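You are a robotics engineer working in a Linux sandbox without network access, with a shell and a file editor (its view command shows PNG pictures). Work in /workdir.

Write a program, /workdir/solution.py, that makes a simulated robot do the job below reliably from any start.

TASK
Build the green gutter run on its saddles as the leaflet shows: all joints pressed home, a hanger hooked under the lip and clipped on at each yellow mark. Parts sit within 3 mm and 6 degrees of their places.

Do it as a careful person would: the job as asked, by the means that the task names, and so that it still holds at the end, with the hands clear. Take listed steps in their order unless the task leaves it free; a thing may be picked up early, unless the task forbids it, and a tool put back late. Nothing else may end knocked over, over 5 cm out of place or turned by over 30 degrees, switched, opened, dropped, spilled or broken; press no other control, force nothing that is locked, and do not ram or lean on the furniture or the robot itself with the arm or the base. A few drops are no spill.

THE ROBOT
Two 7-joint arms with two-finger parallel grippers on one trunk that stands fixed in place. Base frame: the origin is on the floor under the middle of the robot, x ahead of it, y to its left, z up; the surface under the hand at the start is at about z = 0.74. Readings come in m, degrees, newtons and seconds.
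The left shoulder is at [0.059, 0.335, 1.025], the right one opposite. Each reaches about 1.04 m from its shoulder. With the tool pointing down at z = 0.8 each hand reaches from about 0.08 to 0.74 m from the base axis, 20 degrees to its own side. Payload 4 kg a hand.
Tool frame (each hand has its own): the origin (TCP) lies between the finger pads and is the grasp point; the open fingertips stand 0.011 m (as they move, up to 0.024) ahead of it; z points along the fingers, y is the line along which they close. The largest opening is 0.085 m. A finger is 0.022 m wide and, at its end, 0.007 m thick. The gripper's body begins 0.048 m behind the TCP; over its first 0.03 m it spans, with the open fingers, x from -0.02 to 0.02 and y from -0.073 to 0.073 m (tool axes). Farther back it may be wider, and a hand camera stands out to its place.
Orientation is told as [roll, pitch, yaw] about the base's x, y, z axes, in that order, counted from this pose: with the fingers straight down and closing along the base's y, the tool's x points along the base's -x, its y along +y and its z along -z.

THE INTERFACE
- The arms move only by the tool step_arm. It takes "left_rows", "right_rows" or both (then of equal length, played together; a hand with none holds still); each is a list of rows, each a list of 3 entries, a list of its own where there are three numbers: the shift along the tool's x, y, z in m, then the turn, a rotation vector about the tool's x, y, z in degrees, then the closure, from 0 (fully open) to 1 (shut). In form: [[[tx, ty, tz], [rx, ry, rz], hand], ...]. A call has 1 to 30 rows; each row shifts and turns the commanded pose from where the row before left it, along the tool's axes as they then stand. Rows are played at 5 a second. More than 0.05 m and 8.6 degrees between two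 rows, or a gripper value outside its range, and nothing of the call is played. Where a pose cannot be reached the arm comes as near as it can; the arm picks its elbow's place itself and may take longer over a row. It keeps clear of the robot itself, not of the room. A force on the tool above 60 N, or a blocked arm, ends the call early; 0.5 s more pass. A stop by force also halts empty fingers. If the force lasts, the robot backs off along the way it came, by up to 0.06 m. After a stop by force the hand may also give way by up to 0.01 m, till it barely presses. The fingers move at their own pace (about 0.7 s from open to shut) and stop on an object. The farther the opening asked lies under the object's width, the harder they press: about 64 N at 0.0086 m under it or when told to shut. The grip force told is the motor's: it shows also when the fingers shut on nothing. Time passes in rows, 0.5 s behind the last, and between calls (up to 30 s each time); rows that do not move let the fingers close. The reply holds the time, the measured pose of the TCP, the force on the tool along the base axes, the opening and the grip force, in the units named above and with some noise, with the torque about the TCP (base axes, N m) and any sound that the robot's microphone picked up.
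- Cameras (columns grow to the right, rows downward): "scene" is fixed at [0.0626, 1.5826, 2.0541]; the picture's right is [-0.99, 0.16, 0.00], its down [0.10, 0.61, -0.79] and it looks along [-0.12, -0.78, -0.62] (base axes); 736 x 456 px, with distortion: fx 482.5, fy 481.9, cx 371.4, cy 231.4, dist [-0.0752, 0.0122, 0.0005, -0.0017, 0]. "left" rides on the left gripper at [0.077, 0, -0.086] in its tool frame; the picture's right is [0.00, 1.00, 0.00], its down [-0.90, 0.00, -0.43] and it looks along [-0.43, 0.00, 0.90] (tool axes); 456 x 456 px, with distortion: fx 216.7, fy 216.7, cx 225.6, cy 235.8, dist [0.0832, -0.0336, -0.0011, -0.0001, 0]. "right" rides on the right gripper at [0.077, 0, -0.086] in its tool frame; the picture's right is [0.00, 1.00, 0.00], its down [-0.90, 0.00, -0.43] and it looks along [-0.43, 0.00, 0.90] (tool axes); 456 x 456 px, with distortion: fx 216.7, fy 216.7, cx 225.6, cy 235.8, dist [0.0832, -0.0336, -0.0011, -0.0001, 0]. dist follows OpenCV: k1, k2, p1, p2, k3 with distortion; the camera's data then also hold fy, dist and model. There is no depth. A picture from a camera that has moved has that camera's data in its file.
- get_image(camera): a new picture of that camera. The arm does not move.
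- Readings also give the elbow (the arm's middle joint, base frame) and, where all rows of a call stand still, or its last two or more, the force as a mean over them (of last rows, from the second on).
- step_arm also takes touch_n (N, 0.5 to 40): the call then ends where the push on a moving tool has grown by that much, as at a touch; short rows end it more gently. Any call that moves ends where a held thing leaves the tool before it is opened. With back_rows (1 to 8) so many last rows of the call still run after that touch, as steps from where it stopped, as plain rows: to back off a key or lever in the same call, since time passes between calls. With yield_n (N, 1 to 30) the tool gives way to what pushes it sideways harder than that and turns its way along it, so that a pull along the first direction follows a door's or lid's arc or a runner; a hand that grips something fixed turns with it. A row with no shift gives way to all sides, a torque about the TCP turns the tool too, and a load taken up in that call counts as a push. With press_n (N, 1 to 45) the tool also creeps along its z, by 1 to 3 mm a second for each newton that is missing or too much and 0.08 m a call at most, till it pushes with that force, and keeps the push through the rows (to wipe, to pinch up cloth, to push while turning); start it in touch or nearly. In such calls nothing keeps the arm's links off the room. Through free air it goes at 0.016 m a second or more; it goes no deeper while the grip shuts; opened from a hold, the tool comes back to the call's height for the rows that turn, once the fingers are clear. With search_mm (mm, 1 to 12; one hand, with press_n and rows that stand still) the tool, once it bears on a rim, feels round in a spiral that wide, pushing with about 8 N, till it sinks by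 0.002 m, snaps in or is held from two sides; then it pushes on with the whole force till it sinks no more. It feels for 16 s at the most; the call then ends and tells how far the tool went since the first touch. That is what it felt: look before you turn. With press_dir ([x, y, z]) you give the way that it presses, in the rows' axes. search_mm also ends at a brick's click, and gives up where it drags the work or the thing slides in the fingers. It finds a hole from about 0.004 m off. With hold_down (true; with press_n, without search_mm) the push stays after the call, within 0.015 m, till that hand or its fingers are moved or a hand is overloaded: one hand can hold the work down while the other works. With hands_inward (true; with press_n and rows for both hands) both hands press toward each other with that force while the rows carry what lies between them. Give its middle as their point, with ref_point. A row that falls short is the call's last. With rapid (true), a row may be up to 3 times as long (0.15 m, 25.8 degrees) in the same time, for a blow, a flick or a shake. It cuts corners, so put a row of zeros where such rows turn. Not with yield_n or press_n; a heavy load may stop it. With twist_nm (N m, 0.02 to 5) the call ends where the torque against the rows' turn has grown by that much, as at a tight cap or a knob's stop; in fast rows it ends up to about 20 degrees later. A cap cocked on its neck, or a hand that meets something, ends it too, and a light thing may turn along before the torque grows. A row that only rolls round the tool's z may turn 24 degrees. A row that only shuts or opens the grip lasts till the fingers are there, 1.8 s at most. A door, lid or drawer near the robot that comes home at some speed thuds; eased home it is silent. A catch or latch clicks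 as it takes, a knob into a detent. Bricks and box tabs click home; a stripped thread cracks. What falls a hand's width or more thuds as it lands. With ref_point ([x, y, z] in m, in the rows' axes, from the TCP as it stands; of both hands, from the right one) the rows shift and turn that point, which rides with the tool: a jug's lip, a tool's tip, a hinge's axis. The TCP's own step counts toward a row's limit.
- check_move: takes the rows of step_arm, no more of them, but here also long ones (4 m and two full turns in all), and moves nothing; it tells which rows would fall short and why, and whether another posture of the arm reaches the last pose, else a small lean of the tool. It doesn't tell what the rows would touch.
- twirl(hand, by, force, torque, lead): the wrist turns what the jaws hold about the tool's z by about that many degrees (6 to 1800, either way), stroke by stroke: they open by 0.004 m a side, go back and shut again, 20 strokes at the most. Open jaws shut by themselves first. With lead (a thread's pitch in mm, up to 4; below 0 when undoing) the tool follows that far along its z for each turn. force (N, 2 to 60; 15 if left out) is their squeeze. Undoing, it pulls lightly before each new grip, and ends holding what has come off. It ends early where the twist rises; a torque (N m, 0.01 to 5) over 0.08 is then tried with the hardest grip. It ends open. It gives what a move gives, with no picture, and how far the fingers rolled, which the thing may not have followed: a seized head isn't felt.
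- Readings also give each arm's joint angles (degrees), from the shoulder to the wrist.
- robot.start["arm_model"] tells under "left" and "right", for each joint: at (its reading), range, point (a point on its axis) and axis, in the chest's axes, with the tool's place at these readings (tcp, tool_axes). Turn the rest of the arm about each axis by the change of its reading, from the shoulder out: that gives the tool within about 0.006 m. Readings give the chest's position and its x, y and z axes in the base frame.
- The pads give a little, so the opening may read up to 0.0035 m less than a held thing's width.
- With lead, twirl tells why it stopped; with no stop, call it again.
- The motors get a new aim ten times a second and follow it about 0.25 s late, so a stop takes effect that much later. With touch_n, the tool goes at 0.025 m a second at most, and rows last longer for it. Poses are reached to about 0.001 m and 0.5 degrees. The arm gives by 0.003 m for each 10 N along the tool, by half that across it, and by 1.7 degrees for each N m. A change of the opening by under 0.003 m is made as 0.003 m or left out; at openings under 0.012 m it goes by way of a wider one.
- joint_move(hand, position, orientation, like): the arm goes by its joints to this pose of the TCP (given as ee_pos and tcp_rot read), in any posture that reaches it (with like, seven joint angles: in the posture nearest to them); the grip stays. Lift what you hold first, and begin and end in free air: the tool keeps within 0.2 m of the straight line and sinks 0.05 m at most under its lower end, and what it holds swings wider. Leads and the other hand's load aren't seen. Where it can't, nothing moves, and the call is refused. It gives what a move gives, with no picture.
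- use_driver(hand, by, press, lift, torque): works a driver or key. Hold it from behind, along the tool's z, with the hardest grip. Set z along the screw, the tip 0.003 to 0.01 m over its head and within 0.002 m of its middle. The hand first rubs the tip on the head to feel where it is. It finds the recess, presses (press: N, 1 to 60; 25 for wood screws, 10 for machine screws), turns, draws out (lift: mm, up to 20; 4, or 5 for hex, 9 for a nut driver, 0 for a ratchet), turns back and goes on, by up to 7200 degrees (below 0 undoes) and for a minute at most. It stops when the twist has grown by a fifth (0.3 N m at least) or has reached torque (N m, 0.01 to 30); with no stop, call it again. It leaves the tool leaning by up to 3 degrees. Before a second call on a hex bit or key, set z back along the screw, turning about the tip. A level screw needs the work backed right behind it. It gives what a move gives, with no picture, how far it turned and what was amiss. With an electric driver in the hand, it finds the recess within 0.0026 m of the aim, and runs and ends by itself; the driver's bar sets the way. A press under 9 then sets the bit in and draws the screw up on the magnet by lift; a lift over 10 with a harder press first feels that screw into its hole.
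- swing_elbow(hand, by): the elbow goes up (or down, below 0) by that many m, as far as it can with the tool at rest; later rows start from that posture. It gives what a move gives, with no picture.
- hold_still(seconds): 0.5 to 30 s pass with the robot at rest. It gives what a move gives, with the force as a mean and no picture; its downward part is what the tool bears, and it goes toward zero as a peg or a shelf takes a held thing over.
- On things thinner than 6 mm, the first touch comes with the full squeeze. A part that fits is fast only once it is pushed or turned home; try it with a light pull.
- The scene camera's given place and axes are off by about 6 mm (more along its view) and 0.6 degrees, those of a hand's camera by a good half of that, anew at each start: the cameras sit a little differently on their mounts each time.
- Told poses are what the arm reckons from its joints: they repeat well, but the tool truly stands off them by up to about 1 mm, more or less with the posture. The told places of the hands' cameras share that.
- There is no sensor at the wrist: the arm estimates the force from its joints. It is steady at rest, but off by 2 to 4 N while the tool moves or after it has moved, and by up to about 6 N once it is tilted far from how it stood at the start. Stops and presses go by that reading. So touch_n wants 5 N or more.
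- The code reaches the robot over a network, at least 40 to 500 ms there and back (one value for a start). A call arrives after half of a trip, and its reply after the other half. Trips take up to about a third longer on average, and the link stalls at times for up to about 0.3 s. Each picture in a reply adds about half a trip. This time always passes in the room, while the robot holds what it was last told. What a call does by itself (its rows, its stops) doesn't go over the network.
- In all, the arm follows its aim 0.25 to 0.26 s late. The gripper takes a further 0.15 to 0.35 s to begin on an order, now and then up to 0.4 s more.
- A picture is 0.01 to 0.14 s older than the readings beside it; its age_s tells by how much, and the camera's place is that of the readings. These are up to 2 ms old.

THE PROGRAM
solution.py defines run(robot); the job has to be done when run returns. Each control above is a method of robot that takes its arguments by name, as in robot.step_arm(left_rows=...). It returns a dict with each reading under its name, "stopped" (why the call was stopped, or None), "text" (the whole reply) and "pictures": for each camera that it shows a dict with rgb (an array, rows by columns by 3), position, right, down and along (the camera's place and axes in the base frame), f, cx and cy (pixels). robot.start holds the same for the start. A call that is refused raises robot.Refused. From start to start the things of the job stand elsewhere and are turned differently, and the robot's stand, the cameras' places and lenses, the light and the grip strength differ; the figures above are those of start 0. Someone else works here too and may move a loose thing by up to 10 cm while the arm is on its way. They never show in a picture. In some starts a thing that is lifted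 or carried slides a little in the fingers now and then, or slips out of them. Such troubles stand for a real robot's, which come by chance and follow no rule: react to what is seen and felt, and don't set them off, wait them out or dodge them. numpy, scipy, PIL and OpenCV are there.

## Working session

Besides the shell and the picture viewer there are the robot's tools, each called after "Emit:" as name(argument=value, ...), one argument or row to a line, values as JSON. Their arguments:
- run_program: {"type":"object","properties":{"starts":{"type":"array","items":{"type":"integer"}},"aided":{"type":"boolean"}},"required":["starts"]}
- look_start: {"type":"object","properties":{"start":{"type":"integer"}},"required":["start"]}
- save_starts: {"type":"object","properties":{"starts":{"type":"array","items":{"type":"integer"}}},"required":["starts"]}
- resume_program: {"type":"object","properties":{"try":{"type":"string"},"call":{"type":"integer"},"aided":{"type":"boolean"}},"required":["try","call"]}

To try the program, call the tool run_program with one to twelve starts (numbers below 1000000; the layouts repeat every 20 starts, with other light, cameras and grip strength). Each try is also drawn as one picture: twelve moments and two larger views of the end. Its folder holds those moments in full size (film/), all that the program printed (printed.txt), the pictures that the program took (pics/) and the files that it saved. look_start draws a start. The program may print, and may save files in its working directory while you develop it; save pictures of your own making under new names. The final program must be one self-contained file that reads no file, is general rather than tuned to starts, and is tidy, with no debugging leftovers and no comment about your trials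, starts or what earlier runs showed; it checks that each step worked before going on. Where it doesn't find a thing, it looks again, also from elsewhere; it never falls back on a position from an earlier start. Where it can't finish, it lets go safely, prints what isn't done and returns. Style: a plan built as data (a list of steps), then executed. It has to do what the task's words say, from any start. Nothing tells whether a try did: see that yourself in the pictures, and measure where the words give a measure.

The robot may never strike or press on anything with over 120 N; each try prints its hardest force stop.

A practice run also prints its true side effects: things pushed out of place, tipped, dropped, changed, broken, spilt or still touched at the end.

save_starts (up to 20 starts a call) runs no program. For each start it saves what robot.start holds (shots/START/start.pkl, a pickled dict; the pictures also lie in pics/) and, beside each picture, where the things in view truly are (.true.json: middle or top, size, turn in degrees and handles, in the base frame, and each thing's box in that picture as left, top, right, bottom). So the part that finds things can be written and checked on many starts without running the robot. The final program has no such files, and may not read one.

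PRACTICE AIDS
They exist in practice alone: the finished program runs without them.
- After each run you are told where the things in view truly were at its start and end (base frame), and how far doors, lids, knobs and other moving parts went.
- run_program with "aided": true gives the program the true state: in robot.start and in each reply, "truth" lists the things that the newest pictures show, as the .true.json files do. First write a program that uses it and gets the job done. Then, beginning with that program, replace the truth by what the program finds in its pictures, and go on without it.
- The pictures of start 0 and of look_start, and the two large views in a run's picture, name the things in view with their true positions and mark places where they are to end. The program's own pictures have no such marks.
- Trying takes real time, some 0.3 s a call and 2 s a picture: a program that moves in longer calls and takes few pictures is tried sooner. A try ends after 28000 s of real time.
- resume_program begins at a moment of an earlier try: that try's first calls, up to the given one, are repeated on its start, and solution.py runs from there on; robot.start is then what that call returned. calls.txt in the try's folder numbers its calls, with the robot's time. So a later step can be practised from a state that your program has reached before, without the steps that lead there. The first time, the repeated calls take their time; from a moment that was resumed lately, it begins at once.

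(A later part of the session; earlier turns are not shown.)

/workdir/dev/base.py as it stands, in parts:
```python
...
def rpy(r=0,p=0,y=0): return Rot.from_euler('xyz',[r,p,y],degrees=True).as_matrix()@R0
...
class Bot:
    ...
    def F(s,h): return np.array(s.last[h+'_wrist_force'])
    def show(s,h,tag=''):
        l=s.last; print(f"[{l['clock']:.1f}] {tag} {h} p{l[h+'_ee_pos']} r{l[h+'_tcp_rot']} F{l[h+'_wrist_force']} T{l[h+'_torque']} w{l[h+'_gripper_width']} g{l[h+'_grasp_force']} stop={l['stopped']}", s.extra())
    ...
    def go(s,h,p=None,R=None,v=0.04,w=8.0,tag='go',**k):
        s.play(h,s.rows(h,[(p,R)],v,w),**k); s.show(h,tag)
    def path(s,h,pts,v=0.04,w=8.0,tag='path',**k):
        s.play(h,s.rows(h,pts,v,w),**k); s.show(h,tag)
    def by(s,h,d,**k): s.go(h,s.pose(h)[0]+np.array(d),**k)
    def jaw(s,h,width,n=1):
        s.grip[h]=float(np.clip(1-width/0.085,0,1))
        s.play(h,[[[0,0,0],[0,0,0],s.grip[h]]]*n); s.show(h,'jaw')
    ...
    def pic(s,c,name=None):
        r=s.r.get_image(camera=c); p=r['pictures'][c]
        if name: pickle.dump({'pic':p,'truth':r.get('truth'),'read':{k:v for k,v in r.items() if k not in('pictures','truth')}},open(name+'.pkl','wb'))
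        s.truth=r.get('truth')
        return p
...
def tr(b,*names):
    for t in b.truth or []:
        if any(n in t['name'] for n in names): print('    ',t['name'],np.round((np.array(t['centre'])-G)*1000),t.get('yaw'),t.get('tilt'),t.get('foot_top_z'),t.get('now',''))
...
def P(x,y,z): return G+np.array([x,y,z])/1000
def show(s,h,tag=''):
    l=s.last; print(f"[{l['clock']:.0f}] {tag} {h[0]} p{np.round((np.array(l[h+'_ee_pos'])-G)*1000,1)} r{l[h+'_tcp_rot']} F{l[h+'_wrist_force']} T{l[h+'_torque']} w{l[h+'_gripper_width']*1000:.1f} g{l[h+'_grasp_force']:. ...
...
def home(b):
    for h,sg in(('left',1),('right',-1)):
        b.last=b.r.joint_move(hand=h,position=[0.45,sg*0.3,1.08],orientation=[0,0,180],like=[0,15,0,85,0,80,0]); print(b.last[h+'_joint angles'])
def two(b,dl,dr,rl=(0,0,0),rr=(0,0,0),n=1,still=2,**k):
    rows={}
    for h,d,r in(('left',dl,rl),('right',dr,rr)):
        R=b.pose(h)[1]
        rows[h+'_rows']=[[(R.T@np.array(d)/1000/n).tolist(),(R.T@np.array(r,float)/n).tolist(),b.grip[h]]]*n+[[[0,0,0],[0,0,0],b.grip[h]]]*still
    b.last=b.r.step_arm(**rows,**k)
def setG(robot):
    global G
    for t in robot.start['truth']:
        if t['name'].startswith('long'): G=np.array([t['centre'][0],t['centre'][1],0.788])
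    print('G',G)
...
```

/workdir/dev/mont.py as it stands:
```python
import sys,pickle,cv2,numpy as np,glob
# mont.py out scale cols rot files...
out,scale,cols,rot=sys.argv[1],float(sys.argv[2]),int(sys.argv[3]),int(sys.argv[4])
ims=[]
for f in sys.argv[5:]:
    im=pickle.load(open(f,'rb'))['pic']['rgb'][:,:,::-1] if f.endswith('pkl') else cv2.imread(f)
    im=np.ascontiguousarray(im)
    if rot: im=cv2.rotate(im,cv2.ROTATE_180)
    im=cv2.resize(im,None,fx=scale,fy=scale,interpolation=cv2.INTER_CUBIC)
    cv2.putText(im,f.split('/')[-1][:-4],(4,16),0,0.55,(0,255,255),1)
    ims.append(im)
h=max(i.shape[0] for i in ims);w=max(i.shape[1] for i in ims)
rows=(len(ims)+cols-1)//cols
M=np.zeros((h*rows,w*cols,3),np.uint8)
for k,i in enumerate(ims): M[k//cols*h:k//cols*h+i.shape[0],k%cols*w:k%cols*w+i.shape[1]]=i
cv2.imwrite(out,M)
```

```bash
cd /workdir; cat $(ls -d runs/*|tail -1)/log.txt | cut -c1-130
```

```text
[91] go r p[  22.7 -380.4  140.5] r[-35.1, 0.3, 179.7] F[0.3, -1.6, -2.3] T[0.34, 0.11, -0.06] w20.0 g0  
[93] go r p[  21.1 -380.2   17. ] r[-35.1, 0.2, 179.9] F[-0.6, -1.5, -0.9] T[0.27, 0.22, -0.15] w20.0 g0  
[94] go r p[  21.7 -360.6   16.8] r[-35.0, 0.3, 179.9] F[-0.1, -4.0, -3.8] T[0.84, 0.05, -0.35] w20.0 g0  
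     long green gutter [ 0. -6. 45.] -90.0 0 [0.788, 0.878] 
     green slip joiner [  -1. -167.   43.] 0.0 90 [0.783, 0.879] 
     short green gutter [   0. -266.   45.] 0.0 90 [0.788, 0.878] 
[96] push0 r p[  21.8 -359.2   16.9] r[-35.0, 0.3, 179.9] F[-0.6, -4.6, -4.4] T[0.8, 0.07, -0.4] w20.0 g0  
[97] push1 r p[  21.5 -357.7   17. ] r[-35.0, 0.3, 179.9] F[-0.7, -5.2, -3.7] T[0.74, 0.09, -0.43] w20.0 g1  
[98] push2 r p[  21.7 -356.6   16.7] r[-34.9, 0.2, 179.8] F[-1.1, -6.3, -4.6] T[0.6, 0.12, -0.41] w20.4 g2  
[100] push3 r p[  21.9 -356.3   16.9] r[-34.7, 0.2, 179.7] F[-1.7, -8.8, -5.5] T[0.61, 0.05, -0.42] w20.4 g4  
[100]  l p[62.7 35.3 69.3] r[-0.4, 40.2, 89.8] F[4.0, 3.5, 7.3] T[0.01, 0.18, 0.18] w2.4 g46  
     green slip joiner [   0. -165.   43.] 0.0 90 [0.783, 0.879] 
     short green gutter [   0. -262.   45.] 0.0 90 [0.788, 0.878] 
[101] push4 r p[  22.2 -355.9   16.6] r[-34.6, 0.2, 179.6] F[-1.7, -11.0, -5.6] T[0.59, 0.1, -0.35] w20.8 g5  
[102] push5 r p[  22.7 -354.5   16. ] r[-34.5, 0.2, 179.6] F[-1.5, -14.0, -3.9] T[0.49, 0.12, -0.28] w20.8 g6  
[104] push6 r p[  22.5 -354.3   16.1] r[-34.4, 0.2, 179.5] F[-0.5, -15.7, -5.0] T[0.49, 0.15, -0.22] w21.2 g6  
[106] push7 r p[  23.2 -353.6   15.9] r[-34.4, 0.1, 179.6] F[-1.6, -18.0, -2.5] T[0.54, 0.11, -0.05] w21.2 g16  
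[106]  l p[63.  36.4 69.3] r[-0.4, 40.1, 89.9] F[0.8, 12.0, 12.1] T[-0.1, 0.19, 0.1] w2.4 g46  
     green slip joiner [   0. -164.   43.] 0.0 90 [0.783, 0.879] 
     short green gutter [   1. -262.   45.] 0.0 90 [0.788, 0.879] 
[107] push8 r p[  23.5 -353.4   15.8] r[-34.4, 0.1, 179.7] F[-1.1, -20.1, -1.9] T[0.46, 0.19, 0.14] w21.2 g16  
[108] push9 r p[  23.8 -352.9   15.5] r[-34.3, 0.1, 179.8] F[-1.5, -22.3, -2.4] T[0.43, 0.15, 0.18] w21.2 g16  
[110] push10 r p[  23.8 -352.5   15.5] r[-34.3, 0.0, 179.8] F[-1.7, -24.6, -2.6] T[0.44, 0.18, 0.26] w21.2 g16  
[111] push11 r p[  23.8 -352.    15.6] r[-34.2, -0.1, 179.8] F[-3.8, -27.4, -2.5] T[0.41, 0.2, 0.27] w21.2 g16  
[111]  l p[63.4 37.3 69.4] r[-0.5, 40.0, 89.9] F[1.4, 20.0, 13.6] T[-0.17, 0.36, -0.16] w2.4 g46  
     green slip joiner [   0. -163.   43.] 0.0 90 [0.783, 0.879] 
     short green gutter [   1. -260.   45.] 1.0 90 [0.788, 0.878] 
[113] push12 r p[  23.9 -351.7   15.6] r[-34.1, 0.0, 179.7] F[-3.8, -29.2, -2.5] T[0.38, 0.2, 0.3] w21.2 g17  
[114] push13 r p[  24.1 -351.3   15.3] r[-33.9, -0.1, 179.5] F[-4.3, -32.0, -2.8] T[0.36, 0.18, 0.32] w21.2 g18  
[115] push14 r p[  23.9 -350.6   15.4] r[-33.8, -0.1, 179.4] F[-5.5, -35.8, -2.6] T[0.42, 0.16, 0.3] w21.6 g18  
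[117] push15 r p[  23.9 -350.5   15.4] r[-33.7, -0.1, 179.3] F[-6.8, -37.9, -2.7] T[0.4, 0.14, 0.27] w21.6 g18  
[117]  l p[64.  38.  69.2] r[-0.5, 39.6, 89.9] F[-2.3, 28.1, 17.9] T[-0.03, 0.36, -0.26] w2.4 g46  
     green slip joiner [   0. -162.   43.] 0.0 90 [0.783, 0.879] 
     short green gutter [   1. -260.   45.] 1.0 90 [0.788, 0.878] 
[118] push16 r p[  24.  -350.2   15.5] r[-33.5, -0.1, 179.2] F[-7.9, -41.0, -2.2] T[0.33, 0.18, 0.26] w22.0 g20  
[120] push17 r p[  23.8 -349.9   15.7] r[-33.4, -0.1, 179.1] F[-8.2, -43.2, -1.6] T[0.28, 0.12, 0.2] w22.0 g21  
[121] push18 r p[  23.9 -349.6   15.8] r[-33.3, -0.1, 179.1] F[-9.2, -46.1, -1.0] T[0.25, 0.12, 0.2] w22.4 g22  
[123] push19 r p[  23.7 -348.7   15.8] r[-33.1, 0.0, 179.0] F[-9.6, -47.5, 0.1] T[-0.07, 0.1, 0.13] w22.8 g21  
[123]  l p[65.2 38.5 69.3] r[-0.5, 39.0, 90.0] F[-2.1, 36.4, 20.0] T[0.09, 0.48, -0.43] w2.4 g46  
     green slip joiner [   1. -161.   43.] 0.0 90 [0.783, 0.879] 
     short green gutter [   2. -258.   45.] 0.0 90 [0.788, 0.878] 
[124] push20 r p[  23.8 -348.5   15.8] r[-33.0, -0.1, 179.0] F[-12.1, -50.3, 1.0] T[-0.07, 0.1, 0.15] w22.8 g22  
[126] push21 r p[  24.  -347.9   15.8] r[-32.6, -0.2, 179.0] F[-12.0, -50.6, 2.6] T[-0.12, 0.09, 0.15] w24.0 g23  
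[128] push22 r p[  24.  -347.7   15.8] r[-32.5, -0.1, 179.0] F[-11.5, -51.6, 3.1] T[-0.11, 0.1, 0.08] w24.0 g24  
[129] push23 r p[  24.1 -347.5   15.8] r[-32.3, 0.1, 179.1] F[-11.9, -53.4, 4.5] T[-0.06, 0.1, -0.02] w24.4 g25  
[129]  l p[65.4 38.1 69.2] r[-0.5, 38.3, 90.1] F[-3.0, 42.3, 22.5] T[0.31, 0.56, -0.52] w2.4 g46  
     green slip joiner [   1. -161.   43.] 0.0 90 [0.783, 0.879] 
     short green gutter [   2. -258.   45.] 0.0 90 [0.788, 0.878] 
[129]  l p[65.4 38.1 69.2] r[-0.5, 38.3, 90.1] F[-3.0, 42.3, 22.5] T[0.31, 0.56, -0.52] w2.4 g46  
     long green gutter [ 2.  1. 45.] -90.0 0 [0.788, 0.878] 
     green slip joiner [   1. -160.   43.] 0.0 90 [0.783, 0.879] 
     short green gutter [   2. -258.   45.] 0.0 90 [0.788, 0.878] 
     gutter kit board [ -70. -100.  -20.] -90.0 0 [0.74, 0.797] 
```

```bash
cd /workdir; tail -1 runs/028_start7/calls.txt; cat > dev/e19.py <<'E'
def run(robot):
    global G
    b=Bot(robot)
    G=G+np.array([0.001,-0.0095,0])
    two(b,(0,33,8),(0,-60,0),n=10); b.show('left'); b.show('right')
    b.by('right',[0,0,0.12])
    b.jaw('left',0.02); b.by('left',[0,0.1,0.12])
    b.jaw('right',0.085)
    b.pic('right'); tr(b,'joiner','long','short')
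    jy=[t for t in b.truth if 'joiner' in t['name']][0]['centre'][1]; y=(jy-G[1])*1000
    b.go('right',P(-60,y,130),rpy(0,-25,180)); b.pic('right','c1')
    b.go('right',P(45,y,110),rpy(0,-50,180)); b.pic('right','c2')
    b.go('right',P(60,y,130),rpy(0,-25,180)); b.pic('right','c3')
    b.go('right',P(64,-260,130),rpy(0,0,270)); b.jaw('right',0.02);b.go('right',P(64,-260,60),v=0.02); b.jaw('right',0)
    b.pic('right'); tr(b,'joiner','long','short')
    b.by('right',[0,-0.01,0],v=0.002)
    b.pic('right'); tr(b,'joiner','long','short')
E
cat dev/base.py dev/e19.py > solution.py
```

```text
87 129.0 s get_image
```

Emit:
resume_program(
  try="028_start7",
  call=87,
  aided=true,
)

```text
start 7: the program ran to its end; ended at 152 s after 19 calls; force stops 0; side effects: run short is still touched; picture: runs/029_start7/film.png
truly, at the start (base frame, m): long green gutter middle [0.52, 0.25, 0.833], turned -90.0 degrees; hidden hanger middle [0.357, 0.24, 0.773], turned -90.0 degrees; hidden hanger middle [0.357, 0.165, 0.773], turned -90.0 degrees; hidden hanger middle [0.357, 0.09, 0.773], turned -90.0 degrees; wire leaf strainer middle [0.346, 0.547, 0.789], turned 92.0 degrees; green slip joiner middle [0.357, -0.006, 0.799], turned 0.0 degrees; short green gutter middle [0.357, -0.18, 0.797], turned 0.0 degrees; green left-hand end cap middle [0.522, 0.518, 0.8], turned -180.0 degrees; green right-hand end cap middle [0.522, -0.215, 0.8], turned 0.0 degrees; drop outlet middle [0.354, 0.314, 0.768], turned 157.0 degrees; clip middle [0.42, 0.09, 0.774], turned to -6.0 degrees (shut -6.0, open 25.0); gutter kit board middle [0.45, 0.15, 0.768], turned -90.0 degrees; orange crew t-shirt middle [0.783, -0.152, 0.784], its own corners (two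 of the hem, then the upper outer ends) [[0.877, -0.144, 0.743], [0.773, -0.171, 0.742], [0.864, -0.023, 0.752], [0.852, -0.212, 0.741]], the middle of its top edge [0.673, -0.12, 0.744], 12% lying open
truly, at the end (base frame, m): long green gutter middle [0.522, 0.247, 0.833], turned -90.0 degrees; hidden hanger middle [0.358, 0.231, 0.773], turned -90.0 degrees; hidden hanger middle [0.358, 0.156, 0.773], turned -90.0 degrees; hidden hanger middle [0.358, 0.081, 0.773], turned -90.0 degrees; wire leaf strainer middle [0.347, 0.538, 0.789], turned 92.0 degrees; green slip joiner middle [0.521, 0.086, 0.831], turned 0.0 degrees; short green gutter middle [0.522, -0.041, 0.833], turned 0.0 degrees; green left-hand end cap middle [0.523, 0.508, 0.8], turned 180.0 degrees; green right-hand end cap middle [0.522, -0.228, 0.8], turned 0.0 degrees; drop outlet middle [0.355, 0.305, 0.768], turned 157.0 degrees; gutter kit board middle [0.451, 0.14, 0.768], turned -90.0 degrees; orange crew t-shirt middle [0.783, -0.152, 0.784], its own corners (two of the hem, then the upper outer ends) [[0.877, -0.144, 0.743], [0.773, -0.171, 0.742], [0.864, -0.023, 0.752], [0.852, -0.212, 0.741]], the middle of its top edge [0.673, -0.12, 0.744], 12% lying open; gutter leaflet middle [0.871, 0.326, 0.873], turned -101.0 degrees; folded crew t-shirt middle [0.666, -0.459, 0.749], turned -91.0 degrees; folded crew t-shirt middle [0.649, -0.464, 0.769], turned -89.0 degrees
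truly, parts that move: clip turns from -6 (shut) to 25 (open) degrees: -6 at the start, -6 to -6 on the way, -6 at the end
```

```bash
cd /workdir; d=$(ls -d runs/*|tail -1); cat $d/log.txt | cut -c1-130; python dev/mont.py pics/m.png 1.4 3 0 $d/c1.pkl $d/c2.pkl $d/c3.pkl
```

```text
[132]  l p[62.9 35.6 69.1] r[-0.4, 39.3, 89.7] F[5.0, -1.1, 6.2] T[0.78, 0.35, 0.13] w2.4 g46  
[132]  r p[  23.3 -366.5   20.1] r[-37.2, 0.1, 179.8] F[-0.1, -0.2, 2.5] T[1.55, 0.23, -0.22] w17.6 g52  
[134] go r p[  23.4 -368.2  137.7] r[-35.4, 0.2, 179.5] F[-0.1, -8.6, -1.2] T[0.95, 0.31, -0.36] w6.0 g31  
[135] jaw l p[60.2 38.4 64.6] r[-0.2, 40.0, 89.9] F[0.5, -0.3, -0.3] T[0.21, -0.13, 0.06] w20.0 g0  
[136] go l p[ 59.7 139.3 184.7] r[-0.2, 39.9, 89.9] F[0.4, -2.0, -2.0] T[0.2, -0.13, 0.16] w20.0 g0  
[138] jaw r p[  22.5 -364.8  135.1] r[-35.0, 0.0, 179.7] F[1.8, -1.7, -2.0] T[0.51, 0.36, -0.07] w84.8 g0  
     long green gutter [ 1.  7. 45.] -90.0 0 [0.788, 0.878] 
     green slip joiner [   1. -154.   43.] 0.0 90 [0.783, 0.879] 
     short green gutter [   2. -271.   45.] 0.0 90 [0.788, 0.878] 
[140] go r p[ -60.3 -153.7  130.5] r[0.3, -24.8, 179.9] F[0.8, -0.9, -3.0] T[0.2, 0.44, -0.21] w84.8 g0  
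[142] go r p[ -37.  -154.8  125. ] r[-0.7, -30.4, -179.6] F[-0.5, 2.0, -2.5] T[-0.21, 0.36, 0.13] w84.8 g0  right hand out of reac
[142] go r p[ -34.3 -156.3  125.1] r[-0.4, -30.0, -179.8] F[-0.4, 0.1, -2.9] T[0.09, 0.38, -0.03] w84.8 g0  right hand out of reac
[146] go r p[  64.5 -259.8  129.7] r[0.2, -0.1, -89.8] F[-0.4, -0.4, -0.4] T[0.02, 0.13, -0.12] w84.8 g0  
[147] jaw r p[  64.  -259.5  129.3] r[0.1, -0.1, -89.9] F[0.9, -0.4, -2.1] T[0.1, 0.36, -0.17] w20.0 g0  
[149] go r p[  63.3 -259.9   60.3] r[0.1, -0.1, -89.8] F[0.3, -2.6, -0.9] T[0.36, 0.25, -0.29] w20.0 g0  
[150] jaw r p[  63.3 -260.    60.4] r[0.1, -0.1, -89.8] F[0.6, -2.6, -1.8] T[0.4, 0.28, -0.26] w2.4 g46  
     long green gutter [ 1.  7. 45.] -90.0 0 [0.788, 0.878] 
     green slip joiner [   0. -154.   43.] 0.0 90 [0.783, 0.879] 
     short green gutter [   1. -271.   45.] 0.0 90 [0.788, 0.878] 
[152] go r p[  64.4 -269.7   60.2] r[0.1, -0.1, -89.9] F[1.3, -0.9, -1.7] T[0.2, 0.41, -0.29] w2.4 g46  
     long green gutter [ 1.  7. 45.] -90.0 0 [0.788, 0.878] 
     green slip joiner [   0. -154.   43.] 0.0 90 [0.783, 0.879] 
     short green gutter [   1. -282.   45.] 0.0 90 [0.788, 0.878] 
```

View /workdir/pics/m.png

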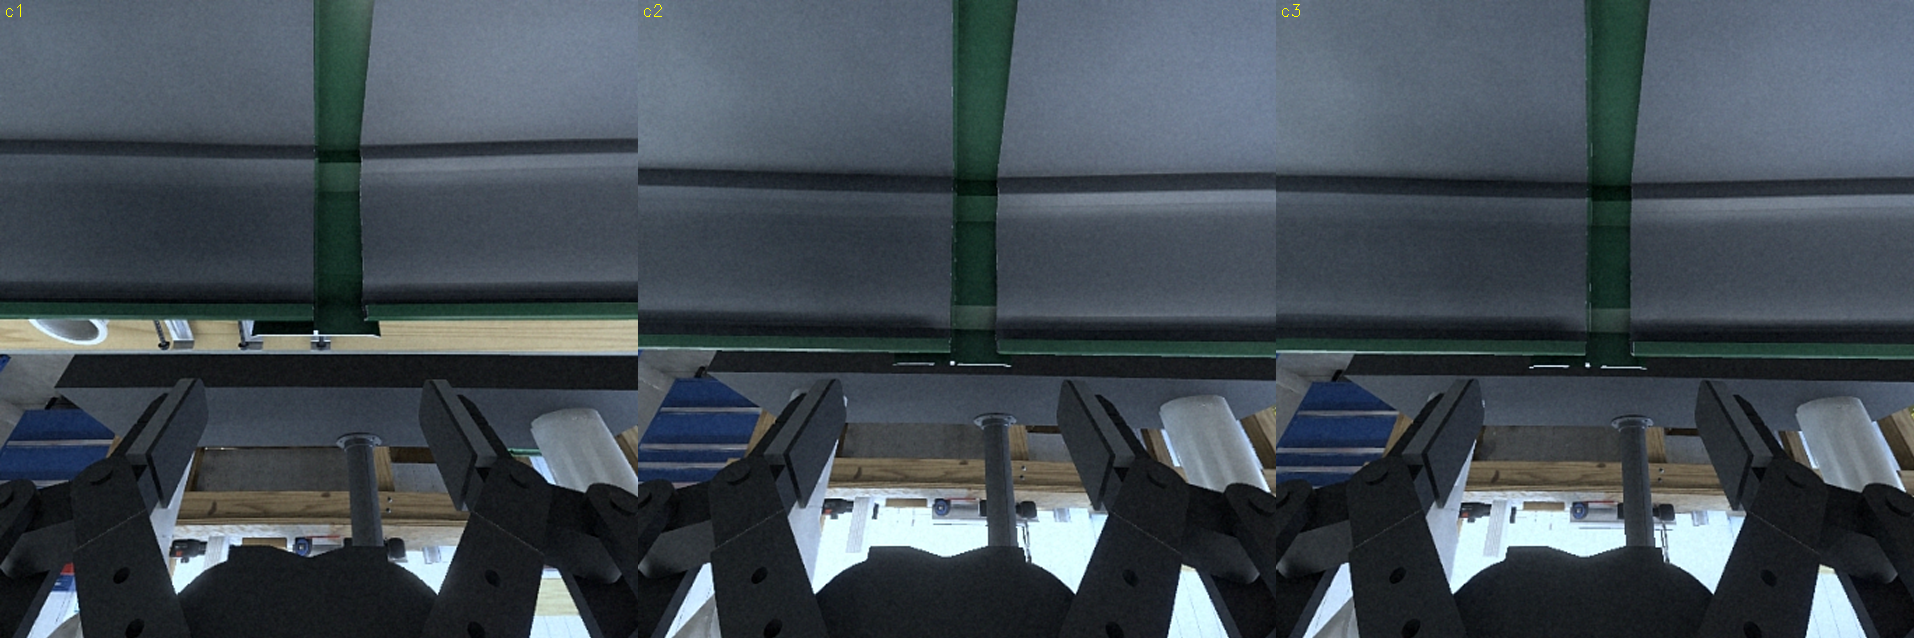

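```bash
cd /workdir; tail -1 runs/029_start7/calls.txt
cat > dev/e20.py <<'E'
def run(robot):
    global G
    b=Bot(robot)
    G=G+np.array([0.001,-0.0095,0])
    b.jaw('right',0.02); b.go('right',P(64,-275,130))
    b.go('right',P(64,-358,130),rpy(0,20,270)); b.go('right',P(64,-358,52),v=0.02); b.jaw('right',0)
    b.go('left',P(64,60,160),rpy(0,30,90)); b.go('left',P(64,60,66),v=0.02); b.jaw('left',0)
    two(b,(-3,0,-1),(-3,26,-1),n=8); b.show('left'); b.show('right'); b.pic('right'); tr(b,'joiner','long','short')
    for i in range(22):
        two(b,(-0.5,-1.8*(i>1),-0.3),(-0.7,2.2,-0.3),n=2); b.show('right',f'push{i}')
        if i%4==3: b.show('left'); b.pic('right'); tr(b,'joiner','short','long')
        if 'snap' in b.last['text'] or b.last['stopped']: break
    b.show('left');b.pic('right','b'); tr(b,'joiner','long','short','board')
E
cat dev/base.py dev/e20.py > solution.py
```

```text
106 151.9 s get_image
```

Emit:
resume_program(
  try="029_start7",
  call=106,
  aided=true,
)

```text
start 7: the program ran to its end; ended at 193 s after 34 calls; force stops 0; side effects: run long is still touched; run short is still touched; picture: runs/030_start7/film.png
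truly, at the start (base frame, m): long green gutter middle [0.52, 0.25, 0.833], turned -90.0 degrees; hidden hanger middle [0.357, 0.24, 0.773], turned -90.0 degrees; hidden hanger middle [0.357, 0.165, 0.773], turned -90.0 degrees; hidden hanger middle [0.357, 0.09, 0.773], turned -90.0 degrees; wire leaf strainer middle [0.346, 0.547, 0.789], turned 92.0 degrees; green slip joiner middle [0.357, -0.006, 0.799], turned 0.0 degrees; short green gutter middle [0.357, -0.18, 0.797], turned 0.0 degrees; green left-hand end cap middle [0.522, 0.518, 0.8], turned -180.0 degrees; green right-hand end cap middle [0.522, -0.215, 0.8], turned 0.0 degrees; drop outlet middle [0.354, 0.314, 0.768], turned 157.0 degrees; clip middle [0.42, 0.09, 0.774], turned to -6.0 degrees (shut -6.0, open 25.0); gutter kit board middle [0.45, 0.15, 0.768], turned -90.0 degrees; orange crew t-shirt middle [0.783, -0.152, 0.784], its own corners (two of the hem, then the upper outer ends) [[0.877, -0.144, 0.743], [0.773, -0.171, 0.742], [0.864, -0.023, 0.752], [0.852, -0.212, 0.741]], the middle of its top edge [0.673, -0.12, 0.744], 12% lying open
truly, at the end (base frame, m): long green gutter middle [0.52, 0.249, 0.833], turned -90.0 degrees; hidden hanger middle [0.357, 0.231, 0.773], turned -90.0 degrees; hidden hanger middle [0.357, 0.156, 0.773], turned -90.0 degrees; hidden hanger middle [0.357, 0.081, 0.773], turned -90.0 degrees; wire leaf strainer middle [0.347, 0.538, 0.789], turned 92.0 degrees; green slip joiner middle [0.52, 0.087, 0.831], turned 0.0 degrees; short green gutter middle [0.52, -0.01, 0.833], turned 0.0 degrees; green left-hand end cap middle [0.522, 0.508, 0.8], turned 180.0 degrees; green right-hand end cap middle [0.521, -0.228, 0.8], turned 0.0 degrees; drop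 outlet middle [0.354, 0.305, 0.768], turned 157.0 degrees; orange crew t-shirt middle [0.783, -0.152, 0.784], its own corners (two of the hem, then the upper outer ends) [[0.877, -0.144, 0.743], [0.773, -0.171, 0.742], [0.864, -0.023, 0.752], [0.852, -0.212, 0.741]], the middle of its top edge [0.673, -0.12, 0.744], 12% lying open; gutter kit board middle [0.45, 0.141, 0.768], turned -90.0 degrees; gutter leaflet middle [0.871, 0.326, 0.873], turned -101.0 degrees; folded crew t-shirt middle [0.666, -0.459, 0.749], turned -91.0 degrees; folded crew t-shirt middle [0.649, -0.464, 0.769], turned -89.0 degrees
truly, parts that move: clip turns from -6 (shut) to 25 (open) degrees: -6 at the start, -6 to -6 on the way, -6 at the end
```

```bash
cd /workdir; d=$(ls -d runs/*|tail -1); tail -n +8 $d/log.txt | cut -c1-130
```

```text
[163] jaw l p[63.5 60.5 65.9] r[0.0, 30.0, 89.9] F[0.0, -1.1, -0.3] T[0.29, -0.07, 0.19] w2.4 g46  
[166]  l p[62.6 60.2 66.2] r[-0.3, 29.9, 89.8] F[4.8, -1.9, 0.8] T[0.33, 0.07, 0.08] w2.4 g46  
[166]  r p[  62.3 -333.6   54.1] r[0.2, 20.0, -90.0] F[3.8, -5.4, 0.5] T[0.54, 0.23, -0.12] w2.4 g46  
     long green gutter [ 0.  6. 45.] -90.0 0 [0.788, 0.878] 
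     green slip joiner [  -1. -155.   43.] 0.0 90 [0.784, 0.879] 
     short green gutter [  -1. -256.   45.] 0.0 90 [0.788, 0.878] 
[168] push0 r p[  62.4 -331.2   53.7] r[0.2, 20.0, -90.1] F[4.2, -3.5, 1.8] T[0.21, 0.09, -0.1] w2.4 g46  
[169] push1 r p[  62.4 -329.8   53.8] r[0.2, 20.0, -90.1] F[3.7, -5.3, 1.5] T[0.42, -0.04, -0.09] w2.4 g46  
[170] push2 r p[  62.4 -329.7   53.7] r[0.2, 20.0, -90.1] F[3.2, -8.9, 2.0] T[0.55, -0.02, -0.1] w2.4 g46  
[172] push3 r p[  62.3 -329.6   53.7] r[0.3, 19.9, -90.2] F[5.2, -10.6, 3.8] T[0.64, 0.13, 0.02] w2.4 g46  
[172]  l p[62.3 60.4 66.4] r[-0.6, 29.9, 89.8] F[7.3, 2.1, 2.9] T[0.53, 0.21, 0.02] w2.4 g46  
     long green gutter [ 0.  7. 45.] -90.0 0 [0.788, 0.878] 
     green slip joiner [  -1. -155.   43.] 0.0 90 [0.784, 0.879] 
     short green gutter [  -1. -252.   45.] 0.0 90 [0.788, 0.878] 
[173] push4 r p[  62.3 -329.4   53.8] r[0.3, 19.8, -90.2] F[7.1, -13.9, 3.3] T[0.61, 0.18, 0.21] w2.4 g46  
[174] push5 r p[  62.4 -329.3   53.7] r[0.3, 19.7, -90.2] F[7.1, -15.7, 4.3] T[0.33, 0.29, 0.17] w2.4 g46  
[176] push6 r p[  62.3 -329.2   53.8] r[0.3, 19.7, -90.2] F[7.2, -19.6, 5.2] T[0.48, 0.29, 0.22] w2.4 g46  
[177] push7 r p[  62.3 -329.2   53.8] r[0.4, 19.7, -90.3] F[9.0, -21.5, 5.2] T[0.43, 0.32, 0.27] w2.4 g46  
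[177]  l p[62.1 60.2 66.7] r[-0.9, 29.9, 89.8] F[10.1, 11.7, 4.9] T[0.17, 0.2, -0.17] w2.4 g47  
     long green gutter [-1.  7. 45.] -90.0 1 [0.788, 0.879] 
     green slip joiner [  -1. -154.   43.] 0.0 90 [0.784, 0.879] 
     short green gutter [  -1. -252.   45.] 0.0 90 [0.788, 0.878] 
[179] push8 r p[  62.4 -329.    53.8] r[0.3, 19.7, -90.3] F[8.0, -24.7, 5.8] T[0.52, 0.32, 0.32] w2.4 g46  
[180] push9 r p[  62.3 -328.9   53.8] r[0.4, 19.6, -90.3] F[9.0, -27.1, 7.3] T[0.5, 0.34, 0.36] w2.4 g46  
[181] push10 r p[  62.4 -328.7   53.8] r[0.4, 19.4, -90.3] F[9.8, -30.3, 7.5] T[0.44, 0.37, 0.43] w2.4 g46  
[183] push11 r p[  62.6 -328.3   53.7] r[0.4, 19.2, -90.3] F[10.0, -32.1, 7.9] T[0.41, 0.38, 0.47] w2.4 g46  
[183]  l p[61.7 60.2 66.9] r[-1.1, 29.4, 89.9] F[12.2, 19.8, 6.7] T[0.2, 0.2, -0.3] w2.4 g46  
     long green gutter [-1.  7. 45.] -90.0 1 [0.787, 0.879] 
     green slip joiner [  -1. -154.   43.] 0.0 90 [0.784, 0.879] 
     short green gutter [  -1. -252.   45.] 0.0 90 [0.788, 0.878] 
[184] push12 r p[  62.7 -328.    53.7] r[0.4, 19.0, -90.3] F[10.7, -35.0, 8.1] T[0.35, 0.38, 0.54] w2.4 g46  
[186] push13 r p[  62.8 -327.8   53.6] r[0.5, 18.9, -90.2] F[12.2, -36.8, 8.1] T[0.33, 0.41, 0.63] w2.8 g46  
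[187] push14 r p[  62.8 -327.6   53.6] r[0.5, 18.8, -90.2] F[11.7, -38.8, 9.9] T[0.29, 0.44, 0.66] w2.8 g46  
[188] push15 r p[  62.8 -327.3   53.6] r[0.5, 18.5, -90.2] F[12.0, -41.4, 10.5] T[0.22, 0.46, 0.69] w2.8 g46  
[188]  l p[61.5 60.2 66.9] r[-1.2, 28.9, 90.1] F[13.7, 27.7, 9.7] T[0.32, 0.35, -0.44] w2.4 g46  
     long green gutter [-1.  7. 45.] -90.0 1 [0.787, 0.879] 
     green slip joiner [  -1. -154.   43.] 0.0 90 [0.784, 0.879] 
     short green gutter [  -1. -252.   45.] 1.0 90 [0.788, 0.878] 
[190] push16 r p[  63.  -326.8   53.6] r[0.6, 18.3, -90.2] F[11.6, -42.0, 11.3] T[0.22, 0.51, 0.65] w2.8 g46  
[191] push17 r p[  63.  -326.5   53.6] r[0.7, 17.9, -90.0] F[11.0, -43.1, 12.8] T[0.19, 0.61, 0.58] w2.8 g46  
[193] push18 r p[  62.1 -326.4   53.9] r[0.3, 17.6, -89.9] F[0.5, -3.4, -0.9] T[0.46, 0.24, 0.1] w2.4 g46 stopped in row 4 (right 
[193]  l p[61.6 61.6 67.3] r[-1.2, 28.3, 89.8] F[2.4, 1.9, -0.1] T[0.02, 0.16, -0.34] w2.4 g46 stopped in row 4 (right hand): the 
     long green gutter [-1.  9. 45.] -90.0 1 [0.787, 0.879] 
     green slip joiner [  -1. -154.   43.] 0.0 90 [0.784, 0.879] 
     short green gutter [  -1. -250.   45.] 0.0 90 [0.788, 0.878] 
     gutter kit board [ -71. -100.  -20.] -90.0 0 [0.74, 0.797] 
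```

```bash
cd /workdir
cat > dev/e21.py <<'E'
def run(robot):
    b=Bot(robot); setG(robot); home(b)
    b.go('left',P(63,40,160),rpy(0,45,90)); b.jaw('left',0.03)
    b.go('left',P(63,40,72),v=0.02); b.jaw('left',0)
    jx=-163+66; jy=-256-26
    b.go('right',P(jx,jy,120),rpy(0,35,270)); b.jaw('right',0.02)
    b.go('right',P(jx,jy,-36+68),v=0.02); b.jaw('right',0)
    b.path('right',[(P(jx,jy,110),None),(P(66,-160-26-38,110),rpy(0,35,271.5))],v=0.02)
    b.go('right',P(66,-160-26-38,68-5),v=0.01)
    b.go('right',P(66,-160-26-5,68-5),v=0.004)
    b.pic('right'); tr(b,'joiner','long')
    for i in range(22):
        two(b,(0,-2*(i>0),-0.4),(-0.3,2.5,0),rr=(0.1,0,-0.25),n=2); b.show('right',f'push{i}')
        if i%5==4: b.show('left'); b.pic('right'); tr(b,'joiner','long')
        if abs(b.F('right')[1])>57 or 'snap' in b.last['text'] or b.last['stopped']: break
    b.show('left');b.pic('right'); tr(b,'joiner','long')
E
cat dev/base.py dev/e21.py > solution.py
```

```text
(no output)
```

Emit:
run_program(
  starts=[10,11],
  aided=true,
)

```text
start 10: the program ran to its end; ended at 67 s after 39 calls; force stops 0; side effects: run long is still touched; run joiner is still touched; picture: runs/031_start10/film.png
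truly, at the start (base frame, m): long green gutter middle [0.52, 0.1, 0.833], turned -90.0 degrees; hidden hanger middle [0.357, 0.09, 0.773], turned -90.0 degrees; hidden hanger middle [0.357, 0.015, 0.773], turned -90.0 degrees; hidden hanger middle [0.337, -0.061, 0.773], turned -112.0 degrees; wire leaf strainer middle [0.502, 0.423, 0.789], turned -177.0 degrees; green slip joiner middle [0.357, -0.156, 0.799], turned 0.0 degrees; short green gutter middle [0.357, -0.33, 0.797], turned 0.0 degrees; green left-hand end cap middle [0.522, 0.368, 0.8], turned -180.0 degrees; green right-hand end cap middle [0.522, -0.365, 0.8], turned 0.0 degrees; drop outlet middle [0.34, 0.226, 0.768], turned 134.0 degrees; gutter kit board middle [0.45, 0.0, 0.768], turned -90.0 degrees
truly, at the end (base frame, m): long green gutter middle [0.522, 0.101, 0.833], turned -90.0 degrees; hidden hanger middle [0.357, 0.09, 0.773], turned -90.0 degrees; hidden hanger middle [0.357, 0.015, 0.773], turned -90.0 degrees; hidden hanger middle [0.337, -0.061, 0.773], turned -112.0 degrees; wire leaf strainer middle [0.502, 0.423, 0.789], turned -177.0 degrees; green slip joiner middle [0.521, -0.062, 0.831], turned -1.0 degrees; short green gutter middle [0.357, -0.33, 0.797], turned 0.0 degrees; green left-hand end cap middle [0.522, 0.367, 0.8], turned -180.0 degrees; green right-hand end cap middle [0.522, -0.365, 0.8], turned 0.0 degrees; drop outlet middle [0.34, 0.226, 0.768], turned 134.0 degrees; gutter kit board middle [0.45, 0.0, 0.768], turned -90.0 degrees; gutter leaflet middle [0.858, 0.218, 0.873], turned -109.0 degrees; orange crew t-shirt middle [0.783, -0.302, 0.784], its own corners (two of the hem, then the upper outer ends) [[0.877, -0.294, 0.743], [0.773, -0.321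, 0.742], [0.864, -0.173, 0.752], [0.852, -0.362, 0.741]], the middle of its top edge [0.673, -0.27, 0.744], 12% lying open

start 11: the program ran to its end; ended at 70 s after 37 calls; force stops 0; side effects: run long is still touched; run joiner is still touched; picture: runs/031_start11/film.png
truly, at the start (base frame, m): long green gutter middle [0.52, 0.1, 0.833], turned -90.0 degrees; hidden hanger middle [0.357, 0.09, 0.773], turned -90.0 degrees; hidden hanger middle [0.333, 0.013, 0.773], turned -62.0 degrees; hidden hanger middle [0.357, -0.06, 0.773], turned -90.0 degrees; wire leaf strainer middle [0.284, 0.31, 0.789], turned 24.0 degrees; green slip joiner middle [0.357, -0.156, 0.799], turned 0.0 degrees; short green gutter middle [0.357, -0.33, 0.797], turned 0.0 degrees; green left-hand end cap middle [0.522, 0.368, 0.8], turned -180.0 degrees; green right-hand end cap middle [0.522, -0.365, 0.8], turned 0.0 degrees; drop outlet middle [0.322, 0.199, 0.768], turned 122.0 degrees; clip middle [0.42, 0.09, 0.774], turned to -6.0 degrees (shut -6.0, open 25.0); clip middle [0.389, 0.042, 0.774], turned to -6.0 degrees (shut -6.0, open 25.0); gutter kit board middle [0.45, 0.0, 0.768], turned -90.0 degrees; orange crew t-shirt middle [0.783, -0.302, 0.784], its own corners (two of the hem, then the upper outer ends) [[0.877, -0.294, 0.743], [0.773, -0.321, 0.742], [0.864, -0.173, 0.752], [0.852, -0.362, 0.741]], the middle of its top edge [0.673, -0.27, 0.744], 12% lying open
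truly, at the end (base frame, m): long green gutter middle [0.523, 0.102, 0.833], turned -90.0 degrees; hidden hanger middle [0.357, 0.09, 0.773], turned -90.0 degrees; hidden hanger middle [0.334, 0.013, 0.773], turned -62.0 degrees; hidden hanger middle [0.357, -0.06, 0.773], turned -90.0 degrees; wire leaf strainer middle [0.284, 0.31, 0.789], turned 24.0 degrees; green slip joiner middle [0.522, -0.061, 0.831], turned -1.0 degrees; short green gutter middle [0.357, -0.33, 0.797], turned 0.0 degrees; green left-hand end cap middle [0.522, 0.367, 0.8], turned -180.0 degrees; green right-hand end cap middle [0.522, -0.365, 0.8], turned 0.0 degrees; drop outlet middle [0.322, 0.199, 0.768], turned 122.0 degrees; gutter kit board middle [0.45, 0.0, 0.768], turned -90.0 degrees; gutter leaflet middle [0.806, 0.102, 0.873], turned -85.0 degrees; clip middle [0.39, 0.042, 0.774], turned to -6.0 degrees (shut -6.0, open 25.0); orange crew t-shirt middle [0.783, -0.302, 0.784], its own corners (two of the hem, then the upper outer ends) [[0.877, -0.294, 0.743], [0.773, -0.321, 0.742], [0.864, -0.173, 0.752], [0.852, -0.362, 0.741]], the middle of its top edge [0.673, -0.27, 0.744], 12% lying open
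truly, parts that move: clip turns from -6 (shut) to 25 (open) degrees: -6 at the start, -6 to -6 on the way, -6 at the end; clip turns from -6 (shut) to 25 (open) degrees: -6 at the start, -6 to -6 on the way, -6 at the end; clip turns from -6 (shut) to 25 (open) degrees: -6 at the start, -6 to -6 on the way, -6 at the end
```

```bash
cd /workdir; for d in $(ls -d runs/*|tail -2); do echo $d; tail -n +14 $d/log.txt | grep -v 'push[0-9]*[02468] ' | cut -c1-130; done
```

```text
runs/031_start10
[39] go r p[  65.7 -192.2   62.8] r[0.2, 34.9, -88.8] F[1.9, 0.1, 2.2] T[-0.41, -0.07, 0.16] w3.1 g63  
     long green gutter [ 0.  0. 45.] -90.0 0 [0.788, 0.878] 
     green slip joiner [   0. -169.   42.] -1.0 85 [0.78, 0.881] 
[42] push1 r p[  65.7 -189.4   62.7] r[0.0, 35.0, -89.0] F[2.0, -2.6, 1.0] T[-0.43, -0.05, 0.36] w3.1 g63  
[44] push3 r p[  66.2 -188.4   62.7] r[0.1, 35.4, -89.1] F[1.5, -10.2, -0.9] T[0.16, -0.07, 0.77] w3.1 g63  
[46]  l p[65.  39.5 72. ] r[-0.1, 45.1, 89.7] F[1.3, 13.4, 4.6] T[-0.39, 0.36, -0.61] w2.5 g63  
     long green gutter [ 1.  0. 45.] -91.0 0 [0.788, 0.878] 
     green slip joiner [   0. -165.   42.] 0.0 86 [0.78, 0.88] 
[47] push5 r p[  66.1 -187.6   62.1] r[-0.1, 35.9, -89.5] F[0.2, -15.9, 0.2] T[0.39, -0.07, 0.92] w3.1 g63  
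[50] push7 r p[  66.1 -186.6   62.3] r[0.0, 36.2, -89.9] F[-0.9, -20.2, 0.8] T[0.39, 0.06, 0.86] w3.1 g63  
[53] push9 r p[  66.9 -186.3   62. ] r[-0.3, 35.9, -90.5] F[-2.1, -26.2, 2.1] T[0.28, -0.13, 0.93] w3.1 g63  
[53]  l p[65.5 39.4 72. ] r[0.1, 44.9, 89.9] F[-2.7, 26.9, 8.2] T[-0.44, 0.44, -0.59] w2.5 g63  
     long green gutter [ 2.  0. 45.] -91.0 0 [0.788, 0.878] 
     green slip joiner [   1. -162.   43.] 0.0 88 [0.782, 0.88] 
[55] push11 r p[  67.  -186.    61.9] r[-0.3, 36.0, -90.8] F[-2.6, -31.8, 2.6] T[0.07, -0.03, 1.17] w3.7 g63  
[58] push13 r p[  67.1 -185.8   61.7] r[-0.4, 35.9, -91.3] F[-1.0, -37.6, 2.4] T[0.06, 0.21, 1.53] w3.7 g63  
[60]  l p[65.4 39.  72.1] r[0.1, 44.1, 90.1] F[-7.7, 40.2, 12.3] T[-0.18, 0.41, -0.75] w2.5 g64  
     long green gutter [ 2.  0. 45.] -90.0 0 [0.788, 0.878] 
     green slip joiner [   1. -162.   43.] 0.0 89 [0.783, 0.879] 
[61] push15 r p[  67.  -185.1   61.2] r[-0.4, 35.8, -91.3] F[-1.1, -41.4, 4.5] T[0.01, 0.32, 1.67] w3.7 g63  
[64] push17 r p[  67.2 -184.8   61.2] r[-0.3, 35.1, -91.2] F[-1.2, -43.3, 7.9] T[-0.05, 0.43, 1.7] w3.7 g63  
[67] push19 r p[  66.7 -186.    61.3] r[-0.1, 34.6, -90.2] F[-0.3, -2.0, 3.0] T[-0.47, 0.22, 0.61] w3.1 g63 stopped in row 4 (righ
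[67]  l p[65.6 38.7 72.1] r[0.0, 42.9, 89.7] F[0.0, 4.6, 1.4] T[-0.22, 0.35, -0.12] w2.5 g63 stopped in row 4 (right hand): the ar
     long green gutter [ 2.  1. 45.] -90.0 0 [0.788, 0.878] 
     green slip joiner [   1. -162.   43.] -1.0 90 [0.782, 0.879] 
[67]  l p[65.6 38.7 72.1] r[0.0, 42.9, 89.7] F[0.0, 4.6, 1.4] T[-0.22, 0.35, -0.12] w2.5 g63 stopped in row 4 (right hand): the ar
     long green gutter [ 2.  1. 45.] -90.0 0 [0.788, 0.878] 
     green slip joiner [   1. -162.   43.] -1.0 90 [0.782, 0.879] 
runs/031_start11
[40] go r p[  68.  -204.5   62.5] r[0.4, 34.7, -88.5] F[-5.0, -19.9, 0.4] T[0.48, -0.3, -0.07] w3.2 g66  
     long green gutter [ 3. 11. 46.] -90.0 1 [0.788, 0.879] 
     green slip joiner [   2. -178.   42.] 0.0 90 [0.782, 0.878] 
[43] push1 r p[  68.3 -200.9   60.1] r[0.2, 35.2, -89.3] F[-4.2, -21.2, -4.1] T[0.73, -0.31, 0.02] w3.2 g66  
[46] push3 r p[  66.6 -187.3   63. ] r[0.2, 34.4, -88.9] F[-3.1, -9.5, -0.9] T[-0.06, -0.25, 0.07] w3.2 g66  
[47]  l p[63.6 40.  71.7] r[0.1, 44.9, 89.7] F[-2.0, 11.0, 4.2] T[-0.12, 0.24, -0.67] w2.4 g67  
     long green gutter [ 2.  1. 45.] -91.0 0 [0.788, 0.878] 
     green slip joiner [   0. -161.   43.] 0.0 90 [0.783, 0.879] 
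[49] push5 r p[  67.  -186.9   63. ] r[-0.1, 34.2, -89.4] F[-3.5, -15.3, -0.2] T[-0.16, -0.27, 0.24] w3.2 g66  
[52] push7 r p[  67.3 -186.3   62.7] r[0.0, 34.2, -89.7] F[-3.0, -21.7, 0.5] T[-0.13, -0.07, 0.62] w3.2 g66  
[55] push9 r p[  67.7 -185.7   62.6] r[-0.5, 34.2, -90.0] F[-2.9, -27.9, 0.4] T[-0.02, -0.07, 0.86] w3.5 g66  
[55]  l p[63.9 39.9 71.6] r[0.3, 44.8, 89.9] F[-7.3, 26.9, 10.8] T[-0.22, 0.32, -0.97] w2.4 g66  
     long green gutter [ 2.  1. 45.] -90.0 0 [0.788, 0.878] 
     green slip joiner [   1. -161.   43.] 1.0 90 [0.783, 0.879] 
[58] push11 r p[  67.8 -185.6   62.6] r[-0.4, 34.4, -90.6] F[-5.2, -32.5, 3.6] T[-0.35, 0.04, 1.14] w3.5 g66  
[61] push13 r p[  68.2 -185.5   62.6] r[-0.5, 34.6, -90.7] F[-6.3, -40.1, 4.1] T[0.23, 0.19, 1.09] w3.5 g66  
[62]  l p[64.5 39.5 71.8] r[0.6, 43.9, 90.3] F[-11.7, 40.0, 15.1] T[0.03, 0.5, -1.1] w2.4 g66  
     long green gutter [ 3.  1. 45.] -90.0 0 [0.788, 0.879] 
     green slip joiner [   2. -161.   43.] 0.0 90 [0.783, 0.878] 
[64] push15 r p[  68.3 -185.4   62.5] r[-0.4, 34.6, -90.6] F[-5.3, -42.7, 7.5] T[0.26, 0.31, 1.27] w3.5 g66  
[67] push17 r p[  68.3 -185.2   62.4] r[-0.1, 34.2, -90.6] F[-2.9, -44.3, 8.8] T[0.25, 0.38, 1.35] w3.5 g66  
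[69]  l p[64.4 40.1 71.9] r[0.2, 43.1, 89.7] F[-1.4, 3.6, 2.8] T[-0.1, 0.32, -0.35] w2.4 g66 stopped in row 4 (right hand): the ar
     long green gutter [ 3.  2. 45.] -90.0 0 [0.788, 0.878] 
     green slip joiner [   2. -161.   43.] -1.0 90 [0.783, 0.879] 
```

```bash
cd /workdir; tail -1 runs/030_start7/calls.txt
cat > dev/e22.py <<'E'
def run(robot):
    global G
    b=Bot(robot)
    G=G+np.array([0.001,-0.010,0])
    b.jaw('right',0.02); b.go('right',P(63,-330,140))
    two(b,(1.5,0,-1),(0,0,0))
    b.grip['right']=1
    for x,z,pit in((45,13,30),(-12,15,0)):
        R=rpy(0,pit,180)
        b.go('right',P(x,-385,140),R); b.go('right',P(x,-385,z),v=0.02); b.go('right',P(x,-362,z),v=0.006)
        b.pic('right'); tr(b,'joiner','long','short')
        for i in range(11):
            two(b,(0,-3*(i>0),-0.5),(0,4,0),n=3); b.show('right',f'push{i}')
            if i%5==4: b.show('left'); b.pic('right'); tr(b,'joiner','short','long')
            if 'snap' in b.last['text'] or b.last['stopped']: break
        if 'snap' in b.last['text']: break
        two(b,(0,30,5.5),(0,-65,0),n=6); b.by('right',[0,0,0.13])
    b.show('left');b.pic('right','b'); tr(b,'joiner','long','short','board')
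E
cat dev/base.py dev/e22.py > solution.py
```

```text
140 193.0 s get_image
```

Emit:
resume_program(
  try="030_start7",
  call=140,
  aided=true,
)

```text
start 7: the program ran to its end; ended at 217 s after 18 calls; force stops 0; side effects: run long is still touched; run short is still touched; picture: runs/032_start7/film.png
truly, at the start (base frame, m): long green gutter middle [0.52, 0.25, 0.833], turned -90.0 degrees; hidden hanger middle [0.357, 0.24, 0.773], turned -90.0 degrees; hidden hanger middle [0.357, 0.165, 0.773], turned -90.0 degrees; hidden hanger middle [0.357, 0.09, 0.773], turned -90.0 degrees; wire leaf strainer middle [0.346, 0.547, 0.789], turned 92.0 degrees; green slip joiner middle [0.357, -0.006, 0.799], turned 0.0 degrees; short green gutter middle [0.357, -0.18, 0.797], turned 0.0 degrees; green left-hand end cap middle [0.522, 0.518, 0.8], turned -180.0 degrees; green right-hand end cap middle [0.522, -0.215, 0.8], turned 0.0 degrees; drop outlet middle [0.354, 0.314, 0.768], turned 157.0 degrees; clip middle [0.42, 0.09, 0.774], turned to -6.0 degrees (shut -6.0, open 25.0); gutter kit board middle [0.45, 0.15, 0.768], turned -90.0 degrees; orange crew t-shirt middle [0.783, -0.152, 0.784], its own corners (two of the hem, then the upper outer ends) [[0.877, -0.144, 0.743], [0.773, -0.171, 0.742], [0.864, -0.023, 0.752], [0.852, -0.212, 0.741]], the middle of its top edge [0.673, -0.12, 0.744], 12% lying open
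truly, at the end (base frame, m): long green gutter middle [0.523, 0.25, 0.833], turned -90.0 degrees; hidden hanger middle [0.357, 0.231, 0.773], turned -90.0 degrees; hidden hanger middle [0.357, 0.156, 0.773], turned -90.0 degrees; hidden hanger middle [0.357, 0.081, 0.773], turned -90.0 degrees; wire leaf strainer middle [0.347, 0.538, 0.789], turned 92.0 degrees; green slip joiner middle [0.522, 0.089, 0.831], turned 0.0 degrees; short green gutter middle [0.521, -0.007, 0.833], turned 0.0 degrees; green left-hand end cap middle [0.522, 0.508, 0.8], turned 180.0 degrees; green right-hand end cap middle [0.521, -0.228, 0.8], turned 0.0 degrees; drop outlet middle [0.354, 0.305, 0.768], turned 157.0 degrees; orange crew t-shirt middle [0.783, -0.152, 0.784], its own corners (two of the hem, then the upper outer ends) [[0.877, -0.144, 0.743], [0.773, -0.171, 0.742], [0.864, -0.023, 0.752], [0.852, -0.212, 0.741]], the middle of its top edge [0.673, -0.12, 0.744], 12% lying open; gutter kit board middle [0.45, 0.141, 0.768], turned -90.0 degrees; gutter leaflet middle [0.871, 0.326, 0.873], turned -101.0 degrees; folded crew t-shirt middle [0.666, -0.459, 0.749], turned -91.0 degrees; folded crew t-shirt middle [0.649, -0.464, 0.769], turned -89.0 degrees
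truly, parts that move: clip turns from -6 (shut) to 25 (open) degrees: -6 at the start, -6 to -6 on the way, -6 at the end
```

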